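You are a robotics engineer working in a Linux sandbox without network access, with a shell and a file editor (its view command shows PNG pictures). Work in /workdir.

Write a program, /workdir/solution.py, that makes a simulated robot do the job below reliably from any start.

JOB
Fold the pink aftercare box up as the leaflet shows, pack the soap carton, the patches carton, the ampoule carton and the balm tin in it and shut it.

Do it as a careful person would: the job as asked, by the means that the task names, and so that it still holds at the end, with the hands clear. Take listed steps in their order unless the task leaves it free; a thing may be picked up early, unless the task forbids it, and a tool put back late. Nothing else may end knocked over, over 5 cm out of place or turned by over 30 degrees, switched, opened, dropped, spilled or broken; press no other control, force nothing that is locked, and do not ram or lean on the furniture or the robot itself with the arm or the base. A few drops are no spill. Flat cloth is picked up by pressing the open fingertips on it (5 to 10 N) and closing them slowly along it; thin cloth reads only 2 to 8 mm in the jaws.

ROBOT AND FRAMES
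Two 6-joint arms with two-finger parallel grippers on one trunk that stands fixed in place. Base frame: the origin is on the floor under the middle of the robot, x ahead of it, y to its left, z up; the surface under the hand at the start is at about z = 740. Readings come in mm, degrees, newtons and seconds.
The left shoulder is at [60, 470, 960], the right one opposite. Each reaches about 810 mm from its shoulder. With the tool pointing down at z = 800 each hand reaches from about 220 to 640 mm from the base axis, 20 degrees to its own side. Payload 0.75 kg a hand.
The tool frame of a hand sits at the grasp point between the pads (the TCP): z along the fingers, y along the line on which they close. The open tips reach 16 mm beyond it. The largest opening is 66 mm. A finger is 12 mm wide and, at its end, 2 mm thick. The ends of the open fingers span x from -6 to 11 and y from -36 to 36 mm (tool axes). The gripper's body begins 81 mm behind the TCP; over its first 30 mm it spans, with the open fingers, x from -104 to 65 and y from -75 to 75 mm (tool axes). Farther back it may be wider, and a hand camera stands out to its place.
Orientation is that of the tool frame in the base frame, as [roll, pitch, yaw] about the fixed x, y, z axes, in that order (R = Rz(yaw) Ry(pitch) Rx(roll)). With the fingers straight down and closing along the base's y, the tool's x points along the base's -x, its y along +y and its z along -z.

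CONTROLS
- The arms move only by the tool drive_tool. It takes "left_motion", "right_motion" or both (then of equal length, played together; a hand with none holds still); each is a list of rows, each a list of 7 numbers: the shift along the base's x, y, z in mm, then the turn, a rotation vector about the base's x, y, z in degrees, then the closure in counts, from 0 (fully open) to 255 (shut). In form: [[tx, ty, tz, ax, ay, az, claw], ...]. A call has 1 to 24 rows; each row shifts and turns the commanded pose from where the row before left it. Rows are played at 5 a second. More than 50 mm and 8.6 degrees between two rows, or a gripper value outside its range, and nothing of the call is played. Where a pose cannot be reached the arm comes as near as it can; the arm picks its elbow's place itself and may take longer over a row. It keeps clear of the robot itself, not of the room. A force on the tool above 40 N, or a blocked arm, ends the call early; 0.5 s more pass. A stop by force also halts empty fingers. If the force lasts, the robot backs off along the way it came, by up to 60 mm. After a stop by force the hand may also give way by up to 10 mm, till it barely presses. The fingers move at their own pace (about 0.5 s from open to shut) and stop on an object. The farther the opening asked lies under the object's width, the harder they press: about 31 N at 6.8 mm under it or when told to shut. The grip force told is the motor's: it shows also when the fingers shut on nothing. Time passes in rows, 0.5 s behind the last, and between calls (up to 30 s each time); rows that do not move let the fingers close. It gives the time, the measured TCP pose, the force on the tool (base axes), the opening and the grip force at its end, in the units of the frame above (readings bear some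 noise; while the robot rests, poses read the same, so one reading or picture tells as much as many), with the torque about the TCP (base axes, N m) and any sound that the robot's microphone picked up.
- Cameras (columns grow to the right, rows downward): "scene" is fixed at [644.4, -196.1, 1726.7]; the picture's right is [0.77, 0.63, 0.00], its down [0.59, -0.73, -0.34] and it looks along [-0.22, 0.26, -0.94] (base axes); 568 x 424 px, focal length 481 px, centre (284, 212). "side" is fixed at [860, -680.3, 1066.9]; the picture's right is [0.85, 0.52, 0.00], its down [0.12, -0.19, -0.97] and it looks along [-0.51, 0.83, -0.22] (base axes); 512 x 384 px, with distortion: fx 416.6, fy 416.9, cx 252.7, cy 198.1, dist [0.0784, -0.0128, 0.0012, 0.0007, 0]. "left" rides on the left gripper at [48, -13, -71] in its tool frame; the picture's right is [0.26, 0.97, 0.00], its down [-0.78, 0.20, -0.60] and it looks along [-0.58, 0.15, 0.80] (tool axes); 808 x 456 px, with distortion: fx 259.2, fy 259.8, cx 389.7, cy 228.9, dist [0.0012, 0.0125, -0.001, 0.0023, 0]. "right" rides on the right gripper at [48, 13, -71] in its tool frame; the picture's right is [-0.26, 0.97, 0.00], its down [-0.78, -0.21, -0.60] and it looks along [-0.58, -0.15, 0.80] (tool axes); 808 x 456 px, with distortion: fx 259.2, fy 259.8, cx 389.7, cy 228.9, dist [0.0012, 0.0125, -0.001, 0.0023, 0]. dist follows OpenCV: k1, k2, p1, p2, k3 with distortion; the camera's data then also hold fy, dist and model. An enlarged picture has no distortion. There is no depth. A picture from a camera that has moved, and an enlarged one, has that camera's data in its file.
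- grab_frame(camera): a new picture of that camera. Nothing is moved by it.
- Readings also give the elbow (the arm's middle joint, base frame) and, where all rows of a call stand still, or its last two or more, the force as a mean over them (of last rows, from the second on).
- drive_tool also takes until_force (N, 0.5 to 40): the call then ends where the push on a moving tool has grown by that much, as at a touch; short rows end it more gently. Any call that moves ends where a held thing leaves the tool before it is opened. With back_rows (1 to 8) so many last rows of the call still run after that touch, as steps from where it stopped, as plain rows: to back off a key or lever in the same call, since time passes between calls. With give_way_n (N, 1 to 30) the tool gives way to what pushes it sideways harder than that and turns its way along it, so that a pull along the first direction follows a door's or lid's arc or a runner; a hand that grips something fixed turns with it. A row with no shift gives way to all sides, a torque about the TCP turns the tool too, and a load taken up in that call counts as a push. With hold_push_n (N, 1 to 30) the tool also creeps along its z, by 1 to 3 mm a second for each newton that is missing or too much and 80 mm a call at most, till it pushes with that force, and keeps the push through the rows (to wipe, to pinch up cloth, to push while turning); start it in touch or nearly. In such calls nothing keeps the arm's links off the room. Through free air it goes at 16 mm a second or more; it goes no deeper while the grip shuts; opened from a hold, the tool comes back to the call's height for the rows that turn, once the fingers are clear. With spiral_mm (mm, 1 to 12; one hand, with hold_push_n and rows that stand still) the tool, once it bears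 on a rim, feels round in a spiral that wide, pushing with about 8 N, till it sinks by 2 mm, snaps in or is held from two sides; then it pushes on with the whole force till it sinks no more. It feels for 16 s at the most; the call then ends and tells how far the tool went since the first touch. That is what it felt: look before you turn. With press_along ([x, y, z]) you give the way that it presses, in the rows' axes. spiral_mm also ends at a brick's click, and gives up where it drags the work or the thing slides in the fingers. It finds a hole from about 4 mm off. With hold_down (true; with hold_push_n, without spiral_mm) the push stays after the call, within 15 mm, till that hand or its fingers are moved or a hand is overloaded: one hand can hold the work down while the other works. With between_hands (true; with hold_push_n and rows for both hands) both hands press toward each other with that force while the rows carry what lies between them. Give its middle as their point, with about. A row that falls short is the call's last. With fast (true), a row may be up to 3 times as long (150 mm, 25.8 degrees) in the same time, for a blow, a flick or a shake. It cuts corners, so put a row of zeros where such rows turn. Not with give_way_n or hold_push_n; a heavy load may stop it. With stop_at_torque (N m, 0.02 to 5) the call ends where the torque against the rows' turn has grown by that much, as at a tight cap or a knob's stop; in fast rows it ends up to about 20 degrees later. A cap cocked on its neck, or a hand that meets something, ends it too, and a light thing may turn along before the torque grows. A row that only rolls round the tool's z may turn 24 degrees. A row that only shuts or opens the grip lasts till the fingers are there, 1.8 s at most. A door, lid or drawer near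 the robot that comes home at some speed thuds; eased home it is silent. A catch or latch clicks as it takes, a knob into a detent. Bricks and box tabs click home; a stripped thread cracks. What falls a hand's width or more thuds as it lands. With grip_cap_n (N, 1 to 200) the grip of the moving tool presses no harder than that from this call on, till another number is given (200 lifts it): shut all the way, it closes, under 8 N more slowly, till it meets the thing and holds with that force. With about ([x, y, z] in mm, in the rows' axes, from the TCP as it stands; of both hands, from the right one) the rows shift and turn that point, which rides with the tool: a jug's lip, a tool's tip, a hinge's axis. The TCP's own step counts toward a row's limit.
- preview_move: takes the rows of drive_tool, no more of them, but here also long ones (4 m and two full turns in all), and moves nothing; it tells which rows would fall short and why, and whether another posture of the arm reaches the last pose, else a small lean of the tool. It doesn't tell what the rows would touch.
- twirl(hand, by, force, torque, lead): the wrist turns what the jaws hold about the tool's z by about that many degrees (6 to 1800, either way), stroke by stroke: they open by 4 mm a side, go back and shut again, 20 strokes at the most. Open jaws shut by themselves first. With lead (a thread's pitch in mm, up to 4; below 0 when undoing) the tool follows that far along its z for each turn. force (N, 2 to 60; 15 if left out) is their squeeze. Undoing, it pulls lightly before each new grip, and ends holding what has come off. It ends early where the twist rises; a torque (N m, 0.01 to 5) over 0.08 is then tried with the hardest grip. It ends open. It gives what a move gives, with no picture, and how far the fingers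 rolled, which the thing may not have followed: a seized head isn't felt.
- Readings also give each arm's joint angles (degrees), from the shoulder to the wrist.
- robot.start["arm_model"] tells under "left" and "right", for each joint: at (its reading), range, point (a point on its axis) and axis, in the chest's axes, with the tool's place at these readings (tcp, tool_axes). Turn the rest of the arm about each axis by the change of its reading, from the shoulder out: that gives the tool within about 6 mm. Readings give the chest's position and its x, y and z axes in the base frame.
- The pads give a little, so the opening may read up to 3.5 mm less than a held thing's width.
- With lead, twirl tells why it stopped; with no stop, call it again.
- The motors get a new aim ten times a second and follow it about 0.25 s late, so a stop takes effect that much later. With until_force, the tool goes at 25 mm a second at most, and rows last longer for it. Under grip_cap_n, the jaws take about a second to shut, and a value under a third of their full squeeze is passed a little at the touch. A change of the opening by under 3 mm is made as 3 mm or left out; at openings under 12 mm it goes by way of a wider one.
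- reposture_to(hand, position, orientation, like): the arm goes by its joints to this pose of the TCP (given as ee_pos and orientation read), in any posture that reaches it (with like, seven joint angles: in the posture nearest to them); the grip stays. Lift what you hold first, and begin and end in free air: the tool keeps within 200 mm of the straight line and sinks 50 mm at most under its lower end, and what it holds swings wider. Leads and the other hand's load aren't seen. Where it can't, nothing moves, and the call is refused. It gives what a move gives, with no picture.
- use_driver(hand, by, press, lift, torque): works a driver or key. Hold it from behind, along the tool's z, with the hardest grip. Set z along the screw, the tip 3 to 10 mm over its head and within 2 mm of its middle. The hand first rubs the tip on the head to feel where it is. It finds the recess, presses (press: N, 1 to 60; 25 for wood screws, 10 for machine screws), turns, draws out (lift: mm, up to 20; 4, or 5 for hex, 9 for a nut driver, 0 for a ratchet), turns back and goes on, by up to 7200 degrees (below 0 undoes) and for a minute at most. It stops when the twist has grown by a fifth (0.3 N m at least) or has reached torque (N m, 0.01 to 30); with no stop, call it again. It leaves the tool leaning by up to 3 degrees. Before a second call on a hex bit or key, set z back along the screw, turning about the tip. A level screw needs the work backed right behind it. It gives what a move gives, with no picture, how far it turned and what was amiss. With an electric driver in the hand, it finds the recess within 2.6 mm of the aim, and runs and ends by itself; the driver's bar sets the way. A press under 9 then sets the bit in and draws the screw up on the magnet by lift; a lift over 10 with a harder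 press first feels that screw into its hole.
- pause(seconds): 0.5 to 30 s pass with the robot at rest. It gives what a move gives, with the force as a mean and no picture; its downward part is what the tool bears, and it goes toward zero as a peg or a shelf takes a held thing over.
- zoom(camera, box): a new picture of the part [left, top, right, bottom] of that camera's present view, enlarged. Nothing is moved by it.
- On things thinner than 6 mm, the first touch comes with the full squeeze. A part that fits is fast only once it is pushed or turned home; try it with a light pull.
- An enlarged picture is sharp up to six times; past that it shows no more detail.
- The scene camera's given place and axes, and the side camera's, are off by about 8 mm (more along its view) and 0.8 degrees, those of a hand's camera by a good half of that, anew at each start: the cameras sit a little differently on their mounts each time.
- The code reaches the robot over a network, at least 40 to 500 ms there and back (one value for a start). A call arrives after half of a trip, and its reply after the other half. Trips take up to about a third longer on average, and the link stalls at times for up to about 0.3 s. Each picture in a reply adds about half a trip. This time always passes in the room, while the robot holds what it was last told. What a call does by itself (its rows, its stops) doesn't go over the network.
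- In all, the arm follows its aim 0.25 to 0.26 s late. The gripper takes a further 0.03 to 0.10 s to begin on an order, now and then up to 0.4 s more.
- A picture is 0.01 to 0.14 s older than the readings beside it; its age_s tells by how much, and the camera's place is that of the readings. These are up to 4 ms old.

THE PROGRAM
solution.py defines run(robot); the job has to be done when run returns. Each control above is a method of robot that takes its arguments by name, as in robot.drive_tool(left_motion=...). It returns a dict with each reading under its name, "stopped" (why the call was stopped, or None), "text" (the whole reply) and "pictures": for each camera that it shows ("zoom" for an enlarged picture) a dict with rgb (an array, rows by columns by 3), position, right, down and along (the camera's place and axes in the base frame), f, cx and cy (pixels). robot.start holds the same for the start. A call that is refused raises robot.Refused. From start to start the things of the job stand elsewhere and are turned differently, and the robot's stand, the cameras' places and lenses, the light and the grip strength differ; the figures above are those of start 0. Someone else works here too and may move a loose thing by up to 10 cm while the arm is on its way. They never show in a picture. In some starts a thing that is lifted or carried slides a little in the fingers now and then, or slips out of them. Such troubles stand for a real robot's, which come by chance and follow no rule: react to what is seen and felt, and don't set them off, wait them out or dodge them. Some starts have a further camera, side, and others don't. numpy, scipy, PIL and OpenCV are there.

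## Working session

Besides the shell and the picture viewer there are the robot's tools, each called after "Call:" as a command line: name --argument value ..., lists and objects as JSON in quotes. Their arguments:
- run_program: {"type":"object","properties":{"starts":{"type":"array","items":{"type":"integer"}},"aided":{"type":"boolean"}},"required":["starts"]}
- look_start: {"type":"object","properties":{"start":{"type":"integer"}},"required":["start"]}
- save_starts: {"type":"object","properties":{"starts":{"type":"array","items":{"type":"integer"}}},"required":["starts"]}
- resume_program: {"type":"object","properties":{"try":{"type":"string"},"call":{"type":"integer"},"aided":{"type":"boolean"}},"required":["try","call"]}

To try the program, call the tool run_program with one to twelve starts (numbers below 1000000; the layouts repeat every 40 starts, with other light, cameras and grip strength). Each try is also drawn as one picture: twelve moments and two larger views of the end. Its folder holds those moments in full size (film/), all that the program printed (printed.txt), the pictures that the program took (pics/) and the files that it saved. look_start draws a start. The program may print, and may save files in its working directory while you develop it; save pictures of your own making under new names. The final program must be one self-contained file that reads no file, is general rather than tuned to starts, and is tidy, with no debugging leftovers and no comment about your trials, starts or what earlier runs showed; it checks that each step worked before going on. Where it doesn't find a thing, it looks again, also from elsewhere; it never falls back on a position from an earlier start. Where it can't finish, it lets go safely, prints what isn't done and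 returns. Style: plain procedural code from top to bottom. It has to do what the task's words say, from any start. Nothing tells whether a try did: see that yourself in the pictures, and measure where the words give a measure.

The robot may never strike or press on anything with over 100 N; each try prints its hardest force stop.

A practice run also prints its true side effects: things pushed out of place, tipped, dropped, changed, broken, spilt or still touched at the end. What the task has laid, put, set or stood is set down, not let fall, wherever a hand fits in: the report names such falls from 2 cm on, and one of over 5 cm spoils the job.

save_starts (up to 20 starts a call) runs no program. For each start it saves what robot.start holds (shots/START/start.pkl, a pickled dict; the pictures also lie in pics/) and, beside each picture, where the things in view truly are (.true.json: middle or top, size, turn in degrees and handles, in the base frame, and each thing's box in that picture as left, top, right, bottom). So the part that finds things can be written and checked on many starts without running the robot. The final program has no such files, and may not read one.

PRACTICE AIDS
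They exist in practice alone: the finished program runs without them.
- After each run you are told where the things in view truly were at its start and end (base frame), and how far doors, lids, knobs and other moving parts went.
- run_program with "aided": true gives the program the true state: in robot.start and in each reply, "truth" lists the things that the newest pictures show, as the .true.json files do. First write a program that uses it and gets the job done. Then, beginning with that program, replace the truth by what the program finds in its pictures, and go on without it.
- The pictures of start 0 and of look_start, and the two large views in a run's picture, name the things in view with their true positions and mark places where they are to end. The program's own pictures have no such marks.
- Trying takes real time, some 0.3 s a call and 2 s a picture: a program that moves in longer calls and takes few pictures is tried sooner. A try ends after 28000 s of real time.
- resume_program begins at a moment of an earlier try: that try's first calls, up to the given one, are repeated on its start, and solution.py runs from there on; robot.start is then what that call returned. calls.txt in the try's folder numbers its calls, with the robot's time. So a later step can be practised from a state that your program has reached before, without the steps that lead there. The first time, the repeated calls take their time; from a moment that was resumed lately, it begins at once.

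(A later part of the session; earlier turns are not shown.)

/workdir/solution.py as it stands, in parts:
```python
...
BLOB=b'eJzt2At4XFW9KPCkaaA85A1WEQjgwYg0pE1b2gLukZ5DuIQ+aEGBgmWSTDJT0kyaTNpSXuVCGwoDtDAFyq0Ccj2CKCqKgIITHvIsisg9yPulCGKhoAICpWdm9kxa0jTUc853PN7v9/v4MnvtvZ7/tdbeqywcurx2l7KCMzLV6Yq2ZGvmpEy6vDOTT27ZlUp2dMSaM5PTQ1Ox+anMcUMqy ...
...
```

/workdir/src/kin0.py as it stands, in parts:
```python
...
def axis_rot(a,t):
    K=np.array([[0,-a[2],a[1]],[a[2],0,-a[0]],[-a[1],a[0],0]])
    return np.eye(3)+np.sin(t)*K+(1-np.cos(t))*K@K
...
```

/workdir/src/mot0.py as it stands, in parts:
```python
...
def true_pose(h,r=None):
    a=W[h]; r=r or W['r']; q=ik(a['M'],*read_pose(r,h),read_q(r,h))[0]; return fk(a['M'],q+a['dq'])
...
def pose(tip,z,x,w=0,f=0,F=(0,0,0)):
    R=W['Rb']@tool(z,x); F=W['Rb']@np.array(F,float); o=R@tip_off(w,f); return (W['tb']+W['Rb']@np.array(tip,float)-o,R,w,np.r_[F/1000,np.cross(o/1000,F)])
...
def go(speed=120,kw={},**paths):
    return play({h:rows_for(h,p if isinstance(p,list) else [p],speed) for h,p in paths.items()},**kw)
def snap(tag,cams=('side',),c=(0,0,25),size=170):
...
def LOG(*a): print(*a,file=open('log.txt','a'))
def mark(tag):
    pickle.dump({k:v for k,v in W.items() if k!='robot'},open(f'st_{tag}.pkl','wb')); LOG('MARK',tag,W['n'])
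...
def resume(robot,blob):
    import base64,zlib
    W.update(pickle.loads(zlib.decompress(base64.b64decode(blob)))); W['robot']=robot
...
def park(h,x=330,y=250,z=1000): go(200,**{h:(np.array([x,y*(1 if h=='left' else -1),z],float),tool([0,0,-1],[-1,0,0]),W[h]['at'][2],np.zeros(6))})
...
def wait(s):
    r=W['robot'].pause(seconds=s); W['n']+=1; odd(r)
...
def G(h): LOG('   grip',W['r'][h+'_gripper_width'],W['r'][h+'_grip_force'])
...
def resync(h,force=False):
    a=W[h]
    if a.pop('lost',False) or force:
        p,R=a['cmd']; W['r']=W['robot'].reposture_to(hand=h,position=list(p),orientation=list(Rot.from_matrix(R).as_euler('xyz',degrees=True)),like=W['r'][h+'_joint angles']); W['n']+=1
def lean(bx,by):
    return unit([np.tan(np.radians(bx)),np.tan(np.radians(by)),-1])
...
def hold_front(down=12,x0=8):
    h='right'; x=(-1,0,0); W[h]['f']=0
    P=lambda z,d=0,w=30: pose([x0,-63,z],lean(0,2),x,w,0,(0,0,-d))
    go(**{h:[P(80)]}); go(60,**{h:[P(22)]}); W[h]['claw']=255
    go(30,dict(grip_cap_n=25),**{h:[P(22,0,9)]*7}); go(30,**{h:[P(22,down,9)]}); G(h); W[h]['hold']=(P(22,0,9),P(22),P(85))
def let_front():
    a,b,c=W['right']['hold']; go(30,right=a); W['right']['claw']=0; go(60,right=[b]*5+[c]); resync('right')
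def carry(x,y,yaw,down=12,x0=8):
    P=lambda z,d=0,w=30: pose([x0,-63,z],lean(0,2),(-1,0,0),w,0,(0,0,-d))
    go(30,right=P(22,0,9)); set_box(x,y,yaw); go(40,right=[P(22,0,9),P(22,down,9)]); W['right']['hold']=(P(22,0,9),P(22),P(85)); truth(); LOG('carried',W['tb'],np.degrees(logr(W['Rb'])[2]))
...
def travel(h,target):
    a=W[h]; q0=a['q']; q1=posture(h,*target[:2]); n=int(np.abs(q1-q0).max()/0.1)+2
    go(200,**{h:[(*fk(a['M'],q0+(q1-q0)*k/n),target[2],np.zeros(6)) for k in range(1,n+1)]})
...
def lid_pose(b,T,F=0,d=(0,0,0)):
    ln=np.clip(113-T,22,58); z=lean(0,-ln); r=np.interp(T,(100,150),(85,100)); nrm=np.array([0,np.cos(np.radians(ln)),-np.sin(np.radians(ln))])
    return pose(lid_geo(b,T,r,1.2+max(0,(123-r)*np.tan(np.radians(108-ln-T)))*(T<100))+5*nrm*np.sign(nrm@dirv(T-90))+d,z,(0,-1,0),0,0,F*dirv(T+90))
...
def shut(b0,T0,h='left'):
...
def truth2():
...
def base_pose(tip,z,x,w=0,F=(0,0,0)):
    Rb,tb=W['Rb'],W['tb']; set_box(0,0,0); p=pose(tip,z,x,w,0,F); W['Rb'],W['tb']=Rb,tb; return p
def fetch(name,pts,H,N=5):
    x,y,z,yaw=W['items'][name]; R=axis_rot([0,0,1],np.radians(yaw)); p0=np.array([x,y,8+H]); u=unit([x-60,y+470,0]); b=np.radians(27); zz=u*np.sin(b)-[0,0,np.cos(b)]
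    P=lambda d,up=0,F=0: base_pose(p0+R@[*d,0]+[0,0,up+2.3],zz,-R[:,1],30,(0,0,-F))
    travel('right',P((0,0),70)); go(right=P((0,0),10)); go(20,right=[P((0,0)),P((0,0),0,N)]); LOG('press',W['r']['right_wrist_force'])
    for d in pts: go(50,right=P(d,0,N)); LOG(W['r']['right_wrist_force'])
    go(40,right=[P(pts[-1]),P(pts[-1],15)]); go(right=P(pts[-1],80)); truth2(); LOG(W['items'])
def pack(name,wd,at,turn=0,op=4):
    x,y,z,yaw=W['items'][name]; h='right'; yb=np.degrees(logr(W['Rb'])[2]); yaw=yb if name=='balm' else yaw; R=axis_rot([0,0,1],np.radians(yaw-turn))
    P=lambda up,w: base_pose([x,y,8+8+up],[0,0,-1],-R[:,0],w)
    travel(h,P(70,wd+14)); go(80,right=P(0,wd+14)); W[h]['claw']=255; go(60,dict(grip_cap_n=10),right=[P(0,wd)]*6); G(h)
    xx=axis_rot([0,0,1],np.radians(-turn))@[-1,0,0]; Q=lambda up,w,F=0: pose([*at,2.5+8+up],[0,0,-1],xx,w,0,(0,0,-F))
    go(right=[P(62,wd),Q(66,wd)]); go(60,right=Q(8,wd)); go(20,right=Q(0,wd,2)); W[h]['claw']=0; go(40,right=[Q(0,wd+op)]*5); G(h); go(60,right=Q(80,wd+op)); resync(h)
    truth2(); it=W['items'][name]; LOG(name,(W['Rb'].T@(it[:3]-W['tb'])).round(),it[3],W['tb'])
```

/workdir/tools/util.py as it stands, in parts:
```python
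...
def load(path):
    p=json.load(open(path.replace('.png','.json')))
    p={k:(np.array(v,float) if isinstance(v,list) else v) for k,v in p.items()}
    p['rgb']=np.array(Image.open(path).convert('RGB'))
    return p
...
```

```bash
cd /workdir && cat exp/e5.py; echo ----; cat tools/mk.py; echo ----; cat tools/dry.py; echo ----; cat tools/last.py; echo ---; cat tools/util.py; echo ---; cat src/kin0.py; echo ---; cat src/vis0.py
```

```text
def main(robot):
    resume(robot,BLOB); W['items']=dict(soap=[480,-94,758,-46],patches=[628,-90,757,-46],ampoule=[559,-18,757,-46],balm=[549,-166,757,-46]); W['skip']+=('ear',)
    tr=truth2(); LOG(tr); tr=back_push(tr.get('bw',16),tr.get('bw',16)+tr.get('lid',14)); park('left',330,300)
    carry(322,40,-46); let_front(); truth2(); mark('open')
    pack('soap',42,(-38,-16))
    fetch('patches',[(0,-55),(-90,-55),(-90,-105)],18)
    if W.get('dry'): W['items']['patches'][:2]=490,-98
    pack('patches',46,(38,29))
    fetch('ampoule',[(10,-105)],19)
    if W.get('dry'): W['items']['ampoule'][:2]=490,-98
    pack('ampoule',30,(37,-21)); pack('balm',46,(-34,34),90); snap('',('right',)); mark('packed')
    tr=truth2(); shut(tr.get('bw',38),tr.get('bw',38)+tr.get('lid',24)); park('right'); wait(10); LOG(truth2()); mark('shut')
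----
# usage: mk.py exp.py [state.pkl] -> solution.py
import sys,pickle,zlib,base64,numpy as np
src=''.join(open(f'/workdir/src/{n}.py').read() for n in ('kin0','mot0'))
if len(sys.argv)>2:
    W=pickle.load(open(sys.argv[2],'rb'))
    for p in W['cams'].values(): p['rgb']=np.zeros(p['rgb'].shape[:2],np.uint8)
    W['r'].pop('pictures',None)
    src+='BLOB=%r\n'%base64.b64encode(zlib.compress(pickle.dumps(W))); print('resume at call',W['n'])
open('/workdir/solution.py','w').write(src+open(sys.argv[1]).read())
----
# dry run of solution.py experiment: reach, wrist pitch, clearances (platform, table, other hand)
import sys,numpy as np,pickle,os
from scipy.spatial.distance import cdist
os.chdir('/tmp'); G={}; exec(open('/workdir/solution.py').read(),G); W=G['W']
def boxpts(x,y,z,s=10):
    g=np.meshgrid(*[np.linspace(a,b,max(2,int((b-a)/s)+2)) for a,b in (x,y,z)]); return np.stack([k.ravel() for k in g],1)
def body(h):
    s=13 if h=='right' else -13
    return np.vstack([boxpts((-22,20),(-75,75),(-95,-70)),boxpts((40,59),(s-12,s+12),(-88,-68)),boxpts((-117,-63),(-28,28),(-135,-94),14),boxpts((-65,30),(-35,35),(-200,-95),20)])
def fingers(w):
    P=[]
    for z,x0,x1,t in ((16,-2.5,7.5,2),(0,-9,10,9),(-15,-15,14,16),(-30,-22,18,23),(-47,-28,27,26),(-65,-20,20,26)):
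        for f in (1,-1):
            for x in np.linspace(x0,x1,4):
                for y in (0,t): P.append([x,f*(w/2+y),z])
    return np.array(P)
B={h:body(h) for h in('left','right')}; cur={}; worst={}
def check(h,q,w):
    p,R,J,P=G['fk'](W[h]['M'],q,True); b=B[h]@R.T+p; f=fingers(w)@R.T+p
    arm=np.linspace(P[2],P[4],12); cur[h]=(np.vstack([b,f]),arm); a=cur[h][0]
    m={h[0]+'pitch':abs(np.degrees(q[4])),h[0]+'reach':600-np.linalg.norm(P[4]-P[1]),h[0]+'table':b[:,2].min()-740,h[0]+'plat':np.hypot(np.maximum(a[:,0]-190,0),np.maximum(a[:,2]-833,0)).min(),
       h[0]+'lim':np.degrees(np.minimum(q-W[h]['M']['range'][:,0],W[h]['M']['range'][:,1]-q).min())}
    o=cur.get('left' if h=='right' else 'right')
    if o: m['hands']=min(cdist(a,o[0]).min(),cdist(a,o[1]).min()-30,cdist(arm,o[0]).min()-30,cdist(arm,o[1]).min()-60)
    for k,v in m.items(): worst[k]=min(worst.get(k,1e9),v)
LIM=dict(pitch=12,reach=15,table=15,plat=20,lim=10,hands=25)
class Fake:
    start=pickle.load(open('/workdir/shots/%s/start.pkl'%(sys.argv[1] if len(sys.argv)>1 else 5),'rb'))
    def drive_tool(s,**k):
        bad={k:round(v) for k,v in worst.items() if v<LIM[k if k=='hands' else k[1:]]}; worst.clear()
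        if bad: print('  call',W['n']+1,bad)
        return {**W['r'],'stopped':None}
    def reposture_to(s,**k): return W['r']
    def pause(s,**k): return W["r"]
res=G['resume']
def resume(r,b):
    res(r,b); W.update(dry=True,check=check)
    for h in('left','right'): check(h,W[h]['q'],W[h]['at'][2])
    worst.clear()
G['resume']=resume; G["LOG"]=lambda *a:print(a[0],end=" ") if str(a[0])!="   grip" else 0; G['mark']=lambda t:None
W.update(dry=True,check=check); G['run'](Fake()); print()
----
# usage: last.py [cols] [scale] [first] [last] -> prints log, sheet of pics in /tmp/a.png
import sys,glob,os; sys.path.insert(0,'/workdir/tools')
from util import *
d=sorted(glob.glob('/workdir/runs/*'))[-1]; print(d)
if os.path.exists('/tmp/a.png'): os.remove('/tmp/a.png')
if os.path.exists(d+'/log.txt'): print(open(d+'/log.txt').read())
a=sys.argv[1:]
def wide(f):
    j=json.load(open(f.replace('.png','.json'))); return 'side' in f or ('zoom' in f and j['f']<900)
fs=[f for f in sorted(glob.glob(d+'/pics/*.png')) if '/000_' not in f and (len(a)<5 or a[4] in f) and not wide(f)]
fs=fs[int(a[2]) if len(a)>2 else 0:int(a[3]) if len(a)>3 else None]
if fs: sheet(fs,'/tmp/a.png',int(a[0]) if a else 4,float(a[1]) if len(a)>1 else 0.7)
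---
import json, numpy as np, cv2
from PIL import Image
def load(path):
    p=json.load(open(path.replace('.png','.json')))
    p={k:(np.array(v,float) if isinstance(v,list) else v) for k,v in p.items()}
    p['rgb']=np.array(Image.open(path).convert('RGB'))
    return p
def project(p,P):
    P=np.asarray(P,float); d=P-p['position']
    z=d@p['along']; x=d@p['right']/z; y=d@p['down']/z
    if 'dist' in p:
        k1,k2,p1,p2,k3=p['dist']; r2=x*x+y*y; g=1+k1*r2+k2*r2*r2+k3*r2**3
        x,y=x*g+2*p1*x*y+p2*(r2+2*x*x), y*g+p1*(r2+2*y*y)+2*p2*x*y
    return np.stack([p['f']*x+p['cx'],p.get('fy',p['f'])*y+p['cy']],-1)
def rectify(p,c,yaw,xr,yr,s,z=742):
    a=np.radians(yaw); X,Y=np.meshgrid(np.arange(xr[0],xr[1],1/s),np.arange(yr[1],yr[0],-1/s))
    P=np.stack([c[0]+np.cos(a)*X-np.sin(a)*Y,c[1]+np.sin(a)*X+np.cos(a)*Y,0*X+z],-1)
    uv=project(p,P).astype(np.float32)
    im=cv2.remap(p['rgb'],uv[...,0],uv[...,1],cv2.INTER_CUBIC)
    h,w=p['rgb'].shape[:2]
    return im,(uv[...,0]>2)&(uv[...,0]<w-3)&(uv[...,1]>2)&(uv[...,1]<h-3)
def sheet(files,out,cols=3,scale=1.0):
    ims=[Image.open(f).convert('RGB') if isinstance(f,str) else Image.fromarray(f) for f in files]
    w=max(i.width for i in ims);h=max(i.height for i in ims)
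    im=Image.new('RGB',(w*cols,h*((len(ims)+cols-1)//cols)))
    for i,f in enumerate(ims): im.paste(f,((i%cols)*w,(i//cols)*h))
    if scale!=1: im=im.resize((int(im.width*scale),int(im.height*scale)),Image.LANCZOS)
    im.save(out)
---
import numpy as np, time, pickle
from scipy.spatial.transform import Rotation as Rot
JOINTS=[0,1,3,4,5,6]
def rotv(v): return Rot.from_rotvec(v).as_matrix()
def logr(R): return Rot.from_matrix(R).as_rotvec()
def unit(v): v=np.asarray(v,float); return v/np.linalg.norm(v)
def axis_rot(a,t):
    K=np.array([[0,-a[2],a[1]],[a[2],0,-a[0]],[-a[1],a[0],0]])
    return np.eye(3)+np.sin(t)*K+(1-np.cos(t))*K@K
def make_model(start,hand):
    m=start['arm_model'][hand]; c=np.array([0,0,960.])
    U,_,Vt=np.linalg.svd(np.array(m['tool_axes']).T)
    return dict(at=np.radians(m['at'])[JOINTS],point=np.array(m['point'])[JOINTS]+c,axis=np.array([unit(m['axis'][j]) for j in JOINTS]),tcp=np.array(m['tcp'])+c,R=U@Vt,range=np.radians(m['range'])[JOINTS])
def fk(m,q,jac=False):
    R=np.eye(3);t=np.zeros(3);A=[];P=[]
    for a,p,d in zip(m['axis'],m['point'],q-m['at']):
        A.append(R@a);P.append(R@p+t)
        r=axis_rot(a,d); t=t+R@(p-r@p); R=R@r
    p=R@m['tcp']+t
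    if not jac: return p,R@m['R']
    A=np.array(A);P=np.array(P)
    return p,R@m['R'],np.vstack([np.cross(A,p-P).T,A.T]),P
def ik(m,p,R,q):
    q=np.array(q,float);w=np.array([1,1,1,200,200,200.])
    for i in range(60):
        p1,R1,J,_=fk(m,q,True); e=np.r_[p-p1,logr(R@R1.T)]*w
        if np.abs(e).max()<0.01: break
        J=J*w[:,None]; d=np.linalg.solve(J.T@J+4*np.eye(6),J.T@e)
        q=np.clip(q+d*min(1,0.4/np.abs(d).max()),m['range'][:,0],m['range'][:,1])
    return q,np.linalg.norm(e)
def read_pose(r,h): return np.array(r[h+'_ee_pos']),Rot.from_euler('xyz',r[h+'_orientation'],degrees=True).as_matrix()
def read_q(r,h): return np.radians(r[h+'_joint angles'])[JOINTS]
def tool(z,x):
    z=unit(z);x=unit(np.asarray(x,float)-z*np.dot(x,z));return np.array([x,np.cross(z,x),z]).T
---
import cv2
from scipy.ndimage import map_coordinates
HALF=[(0,-173),(29.5,-173),(32.3,-176),(62.3,-176),(65,-173),(80.0,-173),(83,-124.5),(83,-118.6),(87.3,-118.6),(87.3,-72),(86,-67),(86.3,-64),(88.9,-64),(88.9,-122.7),(124.3,-122.7),(134.2,-103),(134.2,-64),(136.2,-64),(136.2,64),(134.2,64),(134.2,102),(124.3,121.6),(89,121.6),(89,64),(86.3,64),(85.8,67),(85.8,118.2),(82.2,118.2),(82.2,124.3),(90,126),(98.7,131.8),(107,141),(116.3,155.6),(123.8,171.1),(123.8,217.2),(82.3,234.2),(82.3,241.2),(76.3,241.2),(64.7,283.7),(0,283.7)]
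SLOT=[(29,-57.6),(65.3,-57.6),(65.3,-62.2),(29,-62.2),(29,-57.6)]
def flat_samples(step=4):
    P=[];N=[]
    for poly in (HALF,SLOT):
        for a,b in zip(poly[:-1],poly[1:]):
            a=np.array(a,float);b=np.array(b,float);L=np.linalg.norm(b-a)
            if L<8: continue
            t=(b-a)/L;n=np.array([t[1],-t[0]])
            for s in np.linspace(2,L-2,int(L/step)+1):
                for m in (1,-1): P.append((a+t*s)*[m,1]);N.append(n*[m,1])
    return np.c_[P,np.full(len(P),2.5)],np.c_[N,np.zeros(len(N))]
def pinkness(rgb):
    l=np.log(cv2.GaussianBlur(rgb.astype(np.float32),(0,0),0.7)+12)
    return l[...,0]+l[...,2]-2*l[...,1]
def proj_cam(p,C):
    x=C[...,0]/C[...,2];y=C[...,1]/C[...,2]
    if 'dist' in p:
        k1,k2,p1,p2,k3=p['dist']; r2=x*x+y*y; g=1+k1*r2+k2*r2*r2+k3*r2**3
        x,y=x*g+2*p1*x*y+p2*(r2+2*x*x), y*g+p1*(r2+2*y*y)+2*p2*x*y
    return np.stack([p['f']*x+p['cx'],p.get('fy',p['f'])*y+p['cy']],-1)
def cam_axes(p):
    U,_,Vt=np.linalg.svd(np.array([p['right'],p['down'],p['along']]).T); return U@Vt
def fit_flat(p,R,t,radii=(40,25,15,8,5,3,3),draw=None):
    # camera pose (R,t) in the box frame
    P,N=flat_samples(); K=pinkness(p['rgb']); V=cv2.GaussianBlur(p['rgb'].max(2).astype(np.float32),(0,0),0.7); H,W=K.shape
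    for rad in radii:
        C=(P-t)@R; ok=(C[:,2]>20)&(np.hypot(C[:,0],C[:,1])<2*C[:,2])
        uv=proj_cam(p,C); un=proj_cam(p,(P+N*0.5-t)@R)-uv; T=np.cross(N,[0,0,1]); ut=proj_cam(p,(P+T*0.5-t)@R)-uv
        n=np.c_[ut[:,1],-ut[:,0]]; n/=np.linalg.norm(n,axis=1)[:,None]; n*=np.sign((n*un).sum(1))[:,None]
        ok&=(uv[:,0]>4)&(uv[:,0]<W-5)&(uv[:,1]>4)&(uv[:,1]<H-5)
        idx=np.where(ok)[0]; s=np.arange(-rad-2,rad+2.1,0.5)
        X=uv[idx,None]+n[idx,None]*s[:,None]
        k=map_coordinates(K,[X[...,1],X[...,0]],order=1,mode='nearest'); v=map_coordinates(V,[X[...,1],X[...,0]],order=1,mode='nearest')
        g=(k[:,:-4]-k[:,4:])*(k[:,:-4]>0.12)*(v[:,:-4]>90)*(k[:,4:]<0.08)*(v[:,4:]>60)
        j=np.argmax(g*(1-0.3*(s[2:-2]/rad)**2),1); gm=g[np.arange(len(j)),j]; good=gm>0.15
        w=np.exp(-0.5*((np.arange(g.shape[1])-j[:,None])/2.5)**2)*np.maximum(g,0)
        off=(w*s[2:-2]).sum(1)/(w.sum(1)+1e-9)
        idx=idx[good]; target=uv[idx]+n[idx]*off[good,None]; nn=n[idx]
        for it in range(4):
            def res(d): return ((proj_cam(p,(P[idx]-t-d[:3])@(rotv(d[3:]/200)@R))-target)*nn).sum(1)
            r=res(np.zeros(6)); J=np.array([(res(e*0.01)-r)/0.01 for e in np.eye(6)]).T
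            wt=1/(1+(r/(rad/4))**2)
            A=J.T@(J*wt[:,None]); d=-np.linalg.solve(A+np.eye(6)*(rad/5)**2,J.T@(wt*r))
            t=t+d[:3];R=rotv(d[3:]/200)@R
    if draw:
        im=p['rgb'].copy()
        for u in uv[ok]: cv2.circle(im,(int(u[0]+.5),int(u[1]+.5)),1,(0,0,255),-1)
        for u in target: cv2.circle(im,(int(u[0]+.5),int(u[1]+.5)),0,(0,255,0),-1)
        cv2.imwrite(draw,im[...,::-1])
    return R,t,len(idx),np.median(np.abs(r)),A
```

```bash
cd /workdir && sed -i 's/ln=np.clip(113-T,22,58)/ln=np.clip(113-T,22,48)/; s/b=np.radians(27); zz/b=np.radians(32); zz/' src/mot0.py && sed -i "s/(-34,34),90)/(-34,34),-90)/; s/carry(322,40,-46)/carry(318,30,-46)/" exp/e5.py && python tools/mk.py exp/e5.py runs/047_start5/st_back.pkl && python tools/dry.py
```

```text
resume at call 573
{}   call 577 {'ltable': 12}
70 108  rel carried soap   call 600 {'rlim': 10}
press [-0.4, -0.1, 15.7] [-0.4, -0.1, 15.7] [-0.4, -0.1, 15.7] {'soap': [480, -94, 758, -46], 'patches': [628, -90, 757, -46], 'ampoule': [559, -18, 757, -46], 'balm': [549, -166, 757, -46]}   call 610 {'rlim': 10}
  call 611 {'rlim': 9}
  call 612 {'rlim': 9}
  call 613 {'rreach': 15, 'rlim': 10}
patches press [-0.4, -0.1, 15.7] {'soap': [480, -94, 758, -46], 'patches': [490, -98, 757, -46], 'ampoule': [559, -18, 757, -46], 'balm': [549, -166, 757, -46]} ampoule   call 629 {'rlim': 10}
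  call 630 {'rlim': 10}
unreachable right 69 [321.  80. 832.] [65. 70. 13.  0. 96. 21.]
unreachable right 69 [321.  80. 832.] [65. 70. 13.  0. 96. 21.] 
```

```bash
cd /workdir && python - <<'E'
s=open('src/mot0.py').read()
s=s.replace("def pack(name,wd,at,turn=0,op=4):","def pack(name,wd,at,turn=0,op=4,tilt=0):")
s=s.replace("P=lambda up,w: base_pose([x,y,8+8+up],[0,0,-1],-R[:,0],w)","P=lambda up,w: base_pose([x,y,8+8+up],axis_rot([0,0,1],np.radians(yaw))@lean(0,tilt),-R[:,0],w)")
s=s.replace("pose([*at,2.5+8+up],[0,0,-1],xx,w,0,(0,0,-F))","pose([*at,2.5+8+up],lean(0,tilt),xx,w,0,(0,0,-F))")
open('src/mot0.py','w').write(s)
E
sed -i "s/(-34,34),-90)/(-34,34),-90,tilt=12)/" exp/e5.py && python tools/mk.py exp/e5.py runs/047_start5/st_back.pkl && python tools/dry.py
```

```text
resume at call 573
{}   call 577 {'ltable': 12}
70 108  rel carried soap   call 600 {'rlim': 10}
press [-0.4, -0.1, 15.7] [-0.4, -0.1, 15.7] [-0.4, -0.1, 15.7] {'soap': [480, -94, 758, -46], 'patches': [628, -90, 757, -46], 'ampoule': [559, -18, 757, -46], 'balm': [549, -166, 757, -46]}   call 610 {'rlim': 10}
  call 611 {'rlim': 9}
  call 612 {'rlim': 9}
  call 613 {'rreach': 15, 'rlim': 10}
patches press [-0.4, -0.1, 15.7] {'soap': [480, -94, 758, -46], 'patches': [490, -98, 757, -46], 'ampoule': [559, -18, 757, -46], 'balm': [549, -166, 757, -46]} ampoule balm    call 637 {'rplat': 0}
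  call 638 {'rplat': 0}
110   call 644 {'hands': 19}
140    call 646 {'rplat': 0}
160  170  180  8 16 24 rel  {} 
```

```bash
cd /workdir && python - <<'E'
s=open('exp/e5.py').read()
s=s.replace("    tr=truth2(); shut(","    travel('right',pose([8,-63,100],lean(0,2),(-1,0,0),30)); hold_front(); carry(365,85,-42); let_front(); mark('carried')\n    tr=truth2(); shut(")
open('exp/e5.py','w').write(s)
E
python tools/mk.py exp/e5.py runs/047_start5/st_back.pkl && python tools/dry.py
```

```text
resume at call 573
{}   call 577 {'ltable': 12}
70 108  rel carried soap   call 600 {'rlim': 10}
press [-0.4, -0.1, 15.7] [-0.4, -0.1, 15.7] [-0.4, -0.1, 15.7] {'soap': [480, -94, 758, -46], 'patches': [628, -90, 757, -46], 'ampoule': [559, -18, 757, -46], 'balm': [549, -166, 757, -46]}   call 610 {'rlim': 10}
  call 611 {'rlim': 9}
  call 612 {'rlim': 9}
  call 613 {'rreach': 15, 'rlim': 10}
patches press [-0.4, -0.1, 15.7] {'soap': [480, -94, 758, -46], 'patches': [490, -98, 757, -46], 'ampoule': [559, -18, 757, -46], 'balm': [549, -166, 757, -46]} ampoule balm  carried 110   call 653 {'hands': 19}
140    call 655 {'rplat': 18}
160  170  180  8 16 24 rel  {} 
```

Call:
resume_program --try "047_start5" --call 573 --aided true

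```text
start 5: the program ran to its end; ended at 1133 s after 49 calls; force stops 0; side effects: none; picture: runs/048_start5/film.png
truly, at the start (base frame, mm): pink aftercare box middle [338.0, 89.0, 741.0], turned -21.0 degrees; soap carton middle [477.0, -87.0, 758.0], turned -48.0 degrees; pink aftercare box inside top [339.0, 91.0, 743.0], turned -21.0 degrees; patches carton middle [626.0, -88.0, 757.0], turned -48.0 degrees; ampoule carton middle [559.0, -13.0, 757.0], turned -48.0 degrees; balm tin middle [544.0, -161.0, 757.0], turned -48.0 degrees; pink aftercare box back wall middle [371.0, 176.0, 741.0], turned to -0.0 degrees (shut 90.0, open 0.0); pink aftercare box front wall middle [306.0, 3.0, 741.0], turned to -0.0 degrees (shut 90.0, open 0.0); pink aftercare box left side middle [233.0, 129.0, 741.0], turned to -0.0 degrees (shut 90.0, open 0.0); pink aftercare box right side middle [443.0, 50.0, 741.0], turned to -0.0 degrees (shut 90.0, open 0.0); pink aftercare box left back ear middle [266.0, 215.0, 741.0], turned to 0.0 degrees (shut 90.0, open 0.0); pink aftercare box wall top middle [295.0, -24.0, 741.0], turned to -0.0 degrees (shut 90.0, open 0.0); pink aftercare box right back ear middle [475.0, 136.0, 741.0], turned to 0.0 degrees (shut 90.0, open 0.0); pink aftercare box left front ear middle [201.0, 42.0, 741.0], turned to -0.0 degrees (shut 90.0, open 0.0); pink aftercare box right front ear middle [410.0, -37.0, 741.0], turned to -0.0 degrees (shut 90.0, open 0.0); pink aftercare box inner wall middle [285.0, -51.0, 741.0], turned to -0.0 degrees (shut 90.0, open 0.0)
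truly, at the end (base frame, mm): pink aftercare box middle [315.0, 29.0, 741.0], turned -46.0 degrees; soap carton middle [275.0, 55.0, 753.0], turned -46.0 degrees; pink aftercare box inside top [316.0, 30.0, 743.0], turned -46.0 degrees; patches carton middle [605.0, -112.0, 771.0], turned -46.0 degrees; ampoule carton middle [559.0, -18.0, 757.0], turned -46.0 degrees; balm tin middle [549.0, -166.0, 757.0], turned -46.0 degrees; aftercare board middle [554.0, -92.0, 744.0], turned -46.0 degrees; pink aftercare box left lid wing middle [359.0, 186.0, 829.0], turned to 87.0 degrees (shut 90.0, open 0.0); pink aftercare box lid flap middle [445.0, 154.0, 874.0], turned to 83.9 degrees (shut 90.0, open 0.0); pink aftercare box right lid wing middle [472.0, 67.0, 829.0], turned to 90.9 degrees (shut 90.0, open 0.0); pink aftercare box right side middle [375.0, -34.0, 767.0], turned to 88.9 degrees (shut 90.0, open 0.0); pink aftercare box right back ear middle [403.0, 33.0, 768.0], turned to 83.8 degrees (shut 90.0, open 0.0); pink aftercare box lid middle [424.0, 134.0, 814.0], turned to 13.9 degrees (shut 90.0, open 0.0); pink aftercare box left back ear middle [322.0, 117.0, 768.0], turned to 85.3 degrees (shut 90.0, open 0.0); pink aftercare box back wall middle [378.0, 90.0, 755.0], turned to 32.6 degrees (shut 90.0, open 0.0); pink aftercare box left side middle [255.0, 92.0, 767.0], turned to 89.0 degrees (shut 90.0, open 0.0)
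truly, parts that move: pink aftercare box back wall turns from 90 (shut) to 0 (open) degrees: -0 at the start, -0 to 74.4 on the way, 32.6 at the end; pink aftercare box front wall turns from 90 (shut) to 0 (open) degrees: -0 at the start, -0 to 90.4 on the way, 89.5 at the end; pink aftercare box left side turns from 90 (shut) to 0 (open) degrees: -0 at the start, -0 to 89 on the way, 89 at the end; pink aftercare box right side turns from 90 (shut) to 0 (open) degrees: -0 at the start, -0 to 89 on the way, 88.9 at the end; pink aftercare box left back ear turns from 90 (shut) to 0 (open) degrees: 0 at the start, 0 to 85.5 on the way, 85.3 at the end; pink aftercare box wall top turns from 90 (shut) to 0 (open) degrees: -0 at the start, -0 to 83.7 on the way, 82.2 at the end; pink aftercare box right back ear turns from 90 (shut) to 0 (open) degrees: 0 at the start, 0 to 84.5 on the way, 83.8 at the end; pink aftercare box left front ear turns from 90 (shut) to 0 (open) degrees: -0 at the start, -0 to -0 on the way, -0 at the end
unreachable right 62 [ 607. -114.  772.] [33. 69. 15.  0. 92. 79.]
```

```bash
cd /workdir && python tools/last.py 3 0.8 | cut -c1-260
```

```text
/workdir/runs/048_start5
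{'lf': 84, 'lid': 14, 'llw': 87, 'bw': 11}
70 {'lid': 34, 'lf': 84, 'rlw': 91, 'llw': 87, 'bw': 36} [356.  79.] [  1.9 137.7 110.6] [6.8, -0.5, -5.2]
108 {'lid': 31, 'lf': 84, 'llw': 87, 'rlw': 91, 'bw': 74} [356.  79.] [1.000e-01 6.540e+01 1.286e+02] [-5.4, 5.0, -0.1]
 588 {'box': [356.0, 79.0, 744.0, -24.0, 2], 'iw': 97, 'fw': 90, 'wt': 84, 'lid': 31, 'rfe': 90, 'lf': 84, 'llw': 87, 'rlw': 91, 'rs': 89, 'bw': 74} ('l', [0.1, 65.4, 128.6], [-5.4, 5.0, -0.1]) ('r', [6.8, -63.7, 17.6], [-0.3, -1.9, 17.6])
rel {'lf': 84, 'bw': 36, 'lid': 16}
carried [320.  32. 740.] -46.0
MARK open 601
   grip 41.6 8.8
   grip 46.5 0.2
soap [-46. -11.  13.] -46.0 [315.  29. 740.]
press [-7.7, -4.3, 11.4]
[8.0, 4.5, -4.2]
[6.3, 6.2, -3.9]
[5.0, 4.5, -3.8]
{'soap': [275.0, 55.0, 753.0, -46.0], 'patches': [605.0, -112.0, 771.0, -46.0], 'ampoule': [559.0, -18.0, 757.0, -46.0], 'balm': [549.0, -166.0, 757.0, -46.0]}
unreachable right 62 [ 607. -114.  772.] [33. 69. 15.  0. 92. 79.]
```

View /workdir/runs/048_start5/film.png

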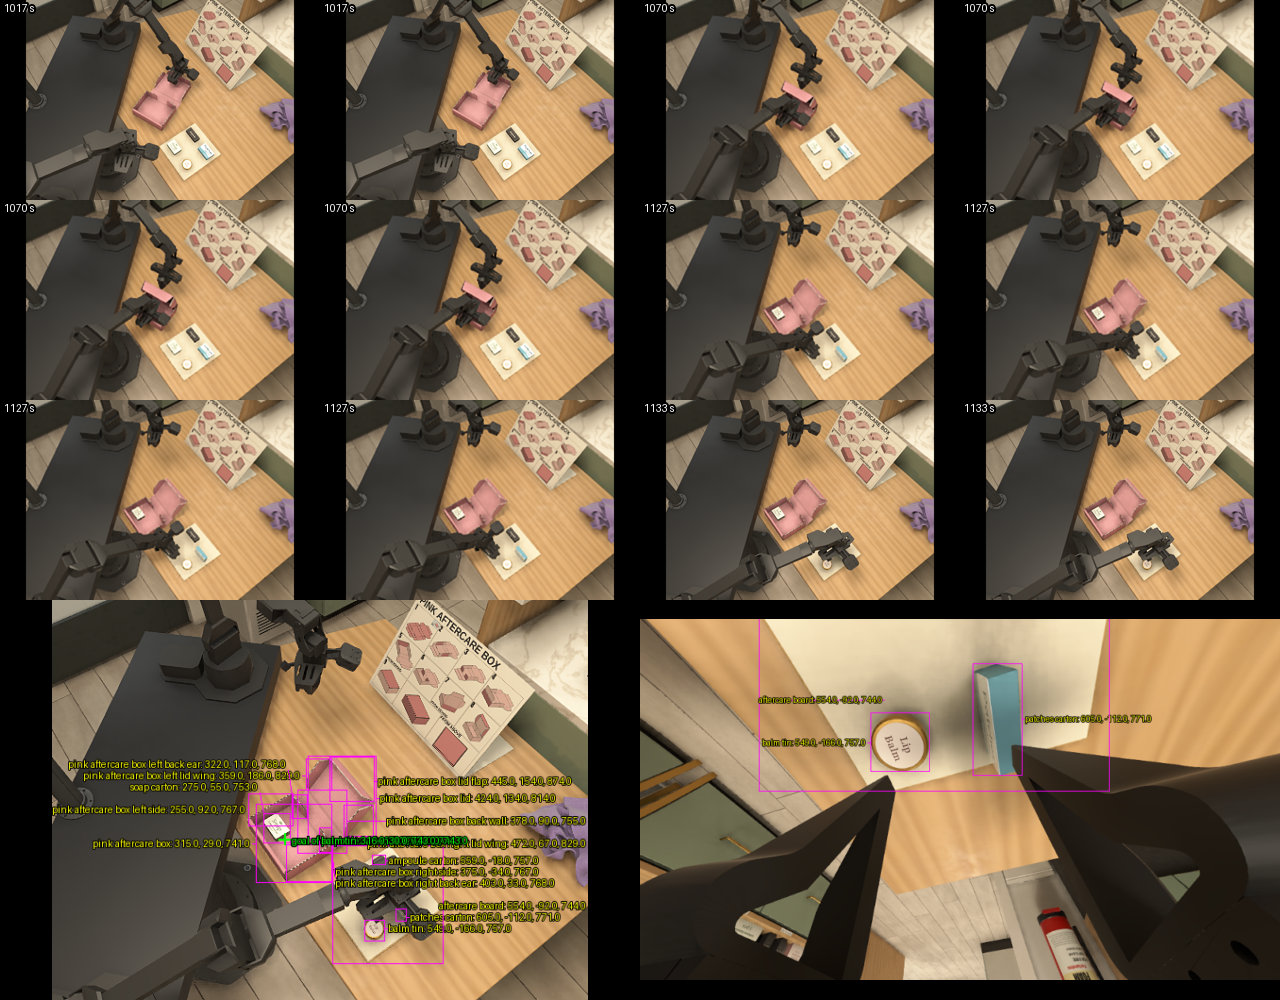

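```bash
cd /workdir
python - <<'E'
import json,numpy as np,glob
rows=[]
for s in range(40):
    T={}
    for f in glob.glob(f'shots/{s}/pics/*.true.json'):
        j=json.load(open(f)); j=j if isinstance(j,list) else j.get('things',j)
        for t in j: T[t['name']]=t
    b=T['aftercare board']; a=np.radians(b['yaw']); R=np.array([[np.cos(a),np.sin(a)],[-np.sin(a),np.cos(a)]])
    r=[]
    for n in ('soap carton','patches carton','ampoule carton','balm tin'):
        t=T[n]; c=np.array(t['centre'][:2]); r+=[*(R@(c-b['centre'][:2])),np.hypot(*(c-[60,-470])),t['yaw']-b['yaw']]
    c=np.array(T['patches carton']['centre'][:2])
    rows.append(r+[b['yaw'],b['yaw']+90-np.degrees(np.arctan2(c[1]+470,c[0]-60))])
rows=np.array(rows); np.set_printoptions(linewidth=200,suppress=True,precision=0)
print(rows.min(0)); print(rows.mean(0)); print(rows.max(0)); print(np.sort(rows[:,6])); print(np.sort(rows[:,10]))
print(T['soap carton'])
E
```

```text
Traceback (most recent call last):
  File "<stdin>", line 8, in <module>
KeyError: 'aftercare board'
```

```bash
cd /workdir && python - <<'E'
import json,numpy as np,glob
rows=[]
for s in range(40):
    T={}
    for f in glob.glob(f'shots/{s}/pics/*.true.json'):
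        j=json.load(open(f)); j=j if isinstance(j,list) else j.get('things',j)
        for t in j: T[t['name']]=t
    N=('soap carton','patches carton','ampoule carton','balm tin')
    if not all(n in T for n in N): print(s,[n for n in N if n not in T]); continue
    b=T['soap carton']; a=np.radians(b['yaw']); R=np.array([[np.cos(a),np.sin(a)],[-np.sin(a),np.cos(a)]])
    r=[]; c0=np.mean([T[n]['centre'][:2] for n in N],0)
    for n in N:
        t=T[n]; c=np.array(t['centre'][:2]); r+=[*(R@(c-c0)),np.hypot(*(c-[60,-470])),t['yaw']-b['yaw']]
    c=np.array(T['patches carton']['centre'][:2])
    rows.append(r+[b['yaw'],b['yaw']+90-np.degrees(np.arctan2(c[1]+470,c[0]-60))])
rows=np.array(rows); np.set_printoptions(linewidth=200,suppress=True,precision=0)
print(rows.min(0)); print(rows.mean(0)); print(rows.max(0)); print(np.sort(rows[:,6])); print(np.sort(rows[:,10]));print(np.sort(rows[:,2]));print(np.sort(rows[:,14]))
print(T['soap carton'])
E
```

```text
[-51. -56. 536.   0.  49.  54. 641.   0. -51.  54. 646.   0.  49. -56. 531.   0. -66. -10.]
[-50. -55. 562.   0.  50.  55. 675.   0. -50.  55. 671.   0.  50. -55. 566.   0. -49.   6.]
[-49. -54. 594.   0.  51.  56. 702.   0. -49.  56. 702.   0.  51. -54. 594.   0. -32.  21.]
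[641. 646. 648. 649. 652. 653. 659. 660. 660. 661. 662. 665. 666. 667. 668. 673. 673. 673. 674. 677. 678. 679. 680. 681. 681. 682. 683. 685. 685. 686. 687. 688. 689. 692. 694. 694. 695. 696. 699.
 702.]
[646. 648. 648. 649. 652. 653. 654. 657. 658. 659. 662. 662. 664. 664. 665. 671. 672. 673. 673. 674. 674. 674. 674. 674. 675. 676. 676. 677. 678. 678. 681. 682. 682. 683. 684. 685. 685. 694. 700.
 702.]
[536. 538. 539. 540. 542. 542. 547. 549. 549. 550. 554. 554. 555. 555. 559. 562. 562. 563. 564. 564. 564. 565. 565. 566. 566. 566. 566. 569. 569. 570. 571. 572. 573. 573. 576. 581. 581. 584. 592.
 594.]
[531. 536. 538. 539. 541. 543. 552. 552. 553. 553. 555. 556. 556. 558. 559. 563. 563. 564. 565. 567. 569. 571. 571. 572. 574. 576. 577. 577. 578. 578. 580. 580. 581. 584. 586. 588. 589. 591. 591.
 594.]
{'name': 'soap carton', 'centre': [446.0, -72.0, 758.0], 'size': [62.0, 42.0, 20.0], 'yaw': -57.0, 'tilt': 0, 'foot_top_z': [748.0, 768.0], 'box': [162, 121, 228, 168]}
```

```bash
cd /workdir && python - <<'E'
s=open('src/mot0.py').read()
i=s.index('def fetch(')
s=s[:i]+'''def rake(name,wd,H,pull,N=3):
    x,y,z,yaw=W['items'][name]; R=axis_rot([0,0,1],np.radians(yaw)); p0=np.array([x,y,8+H])+R@[0,wd/2+11,0]; u=p0-[60,-470,p0[2]]; d=np.linalg.norm(u); u/=d
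    def P(s,up=0,F=0):
        b=np.arcsin(max(0.3,(d-s*0.5-582)/221)); return base_pose(p0-R[:,1]*s+[0,0,up-11/np.tan(b+0.31)],u*np.sin(b)-[0,0,np.cos(b)],-R[:,1],30,(0,0,-F))
    travel('right',P(0,70)); go(right=P(0,14)); go(20,right=[P(0),P(0,0,N)]); LOG('press',W['r']['right_wrist_force'],true_pose('right')[0]); snap('',('right',))
    go(50,right=[P(s,0,N) for s in np.linspace(0,pull,6)[1:]]); LOG(W['r']['right_wrist_force'],true_pose('right')[0])
    go(40,right=[P(pull),P(pull-6,15)]); go(right=P(pull-6,80)); truth2(); LOG(W['items'][name])
def shift_tin(d):
    x,y,z,yaw=W['items']['balm']; R=axis_rot([0,0,1],np.radians(yaw)); h='right'
    P=lambda up,w,s=(0,0),F=0: base_pose(np.array([x,y,8+8+up])+R@[*s,0],R@lean(0,6),-R[:,1],w,(0,0,-F))
    travel(h,P(70,60)); go(80,right=P(0,60)); W[h]['claw']=255; go(60,dict(grip_cap_n=10),right=[P(0,46)]*6); G(h)
    go(60,right=[P(8,46),P(8,46,d)]); go(20,right=P(0,46,d,2)); W[h]['claw']=0; go(40,right=[P(0,56,d)]*5+[P(70,56,d)]); resync(h); truth2(); LOG(W['items']['balm'])
'''+s[s.index('def pack('):]
open('src/mot0.py','w').write(s)
E
cat > exp/e5.py <<'E'
def main(robot):
    resume(robot,BLOB); truth2()
    pack('soap',42,(-37,27),tilt=7)
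    shift_tin((-42,-37))
    rake('patches',46,18,95)
    if W.get('dry'): W['items']['patches'][:2]=560,-156
    pack('patches',46,(37,27),tilt=7)
    rake('ampoule',30,19,105)
    if W.get('dry'): W['items']['ampoule'][:2]=490,-98
    pack('ampoule',30,(37,-21)); pack('balm',46,(-34,-22),-90); snap('',('right',)); mark('packed')
    travel('right',pose([8,-63,100],lean(0,2),(-1,0,0),30)); hold_front(); carry(365,85,-42); let_front(); mark('carried')
    tr=truth2(); shut(tr.get('bw',38),tr.get('bw',38)+tr.get('lid',24)); park('right'); wait(10); LOG(truth2()); mark('shut')
E
python tools/mk.py exp/e5.py runs/048_start5/st_open.pkl && python tools/dry.py | cut -c1-300
```

```text
resume at call 601
  call 606 {'rlim': 9}
  call 607 {'rlim': 8}
  call 608 {'rlim': 8}
  call 609 {'rreach': 14, 'rlim': 9}
soap   call 610 {'rreach': 15}
[549.0, -166.0, 757.0, -46.0]   call 616 {'rreach': 11, 'rlim': 9}
  call 617 {'rreach': 12, 'rlim': 4}
  call 618 {'rreach': 12, 'rlim': 2}
press    call 619 {'rlim': 4}
[0.5, 1.2, -3.3] [628.0, -90.0, 757.0, -46.0] patches   call 630 {'rreach': 11, 'rlim': 10}
  call 631 {'rreach': 12, 'rlim': 5}
  call 632 {'rreach': 13, 'rlim': 4}
press    call 633 {'rlim': 5}
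[0.5, 1.2, -3.3] [559.0, -18.0, 757.0, -46.0] ampoule   call 645 {'rlim': 10}
  call 646 {'rlim': 10}
balm  carried 110   call 669 {'hands': 19}
140    call 671 {'rplat': 18}
160  170  180  8 16 24 rel  {} 
```

Call:
resume_program --try "048_start5" --call 601 --aided true

```text
start 5: the program ran to its end; ended at 1302 s after 134 calls; force stops 0; side effects: care box lid is still touched; picture: runs/049_start5/film.png
truly, at the start (base frame, mm): pink aftercare box middle [338.0, 89.0, 741.0], turned -21.0 degrees; soap carton middle [477.0, -87.0, 758.0], turned -48.0 degrees; pink aftercare box inside top [339.0, 91.0, 743.0], turned -21.0 degrees; patches carton middle [626.0, -88.0, 757.0], turned -48.0 degrees; ampoule carton middle [559.0, -13.0, 757.0], turned -48.0 degrees; balm tin middle [544.0, -161.0, 757.0], turned -48.0 degrees; pink aftercare box back wall middle [371.0, 176.0, 741.0], turned to -0.0 degrees (shut 90.0, open 0.0); pink aftercare box front wall middle [306.0, 3.0, 741.0], turned to -0.0 degrees (shut 90.0, open 0.0); pink aftercare box left side middle [233.0, 129.0, 741.0], turned to -0.0 degrees (shut 90.0, open 0.0); pink aftercare box right side middle [443.0, 50.0, 741.0], turned to -0.0 degrees (shut 90.0, open 0.0); pink aftercare box left back ear middle [266.0, 215.0, 741.0], turned to 0.0 degrees (shut 90.0, open 0.0); pink aftercare box wall top middle [295.0, -24.0, 741.0], turned to -0.0 degrees (shut 90.0, open 0.0); pink aftercare box right back ear middle [475.0, 136.0, 741.0], turned to 0.0 degrees (shut 90.0, open 0.0); pink aftercare box left front ear middle [201.0, 42.0, 741.0], turned to -0.0 degrees (shut 90.0, open 0.0); pink aftercare box right front ear middle [410.0, -37.0, 741.0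], turned to -0.0 degrees (shut 90.0, open 0.0); pink aftercare box inner wall middle [285.0, -51.0, 741.0], turned to -0.0 degrees (shut 90.0, open 0.0)
truly, at the end (base frame, mm): pink aftercare box middle [311.0, -29.0, 741.0], turned -43.0 degrees; soap carton middle [298.0, 21.0, 753.0], turned -43.0 degrees; pink aftercare box inside top [312.0, -28.0, 743.0], turned -43.0 degrees; patches carton middle [362.0, -23.0, 752.0], turned -46.0 degrees; ampoule carton middle [325.0, -64.0, 752.0], turned -42.0 degrees; balm tin middle [270.0, -19.0, 752.0], turned -43.0 degrees; pink aftercare box lid middle [320.0, -19.0, 814.0], turned to 73.9 degrees (shut 90.0, open 0.0); pink aftercare box lid flap middle [267.0, -77.0, 837.0], turned to 17.0 degrees (shut 90.0, open 0.0); pink aftercare box wall top middle [268.0, -76.0, 793.0], turned to 81.0 degrees (shut 90.0, open 0.0); pink aftercare box left lid wing middle [253.0, 30.0, 797.0], turned to 87.4 degrees (shut 90.0, open 0.0); pink aftercare box front wall middle [266.0, -78.0, 767.0], turned to 89.5 degrees (shut 90.0, open 0.0); pink aftercare box right lid wing middle [374.0, -82.0, 797.0], turned to 90.9 degrees (shut 90.0, open 0.0); pink aftercare box left side middle [247.0, 30.0, 767.0], turned to 89.1 degrees (shut 90.0, open 0.0); pink aftercare box back wall middle [358.0, 22.0, 767.0], turned to 85.4 degrees (shut 90.0, open 0.0); pink aftercare box right side middle [375.0, -88.0, 767.0], turned to 89.1 degrees (shut 90.0, open 0.0); pink aftercare box left back ear middle [311.0, 57.0, 767.0], turned to 89.3 degrees (shut 90.0, open 0.0)
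truly, parts that move: pink aftercare box back wall turns from 90 (shut) to 0 (open) degrees: -0 at the start, -0 to 90.5 on the way, 85.4 at the end; pink aftercare box front wall turns from 90 (shut) to 0 (open) degrees: -0 at the start, -0 to 90.4 on the way, 89.5 at the end; pink aftercare box left side turns from 90 (shut) to 0 (open) degrees: -0 at the start, -0 to 89.1 on the way, 89.1 at the end; pink aftercare box right side turns from 90 (shut) to 0 (open) degrees: -0 at the start, -0 to 89.1 on the way, 89.1 at the end; pink aftercare box left back ear turns from 90 (shut) to 0 (open) degrees: 0 at the start, 0 to 90 on the way, 89.3 at the end; pink aftercare box wall top turns from 90 (shut) to 0 (open) degrees: -0 at the start, -0 to 83.7 on the way, 81 at the end; pink aftercare box right back ear turns from 90 (shut) to 0 (open) degrees: 0 at the start, 0 to 90 on the way, 90 at the end; pink aftercare box left front ear turns from 90 (shut) to 0 (open) degrees: -0 at the start, -0 to 89.6 on the way, 89.6 at the end
```

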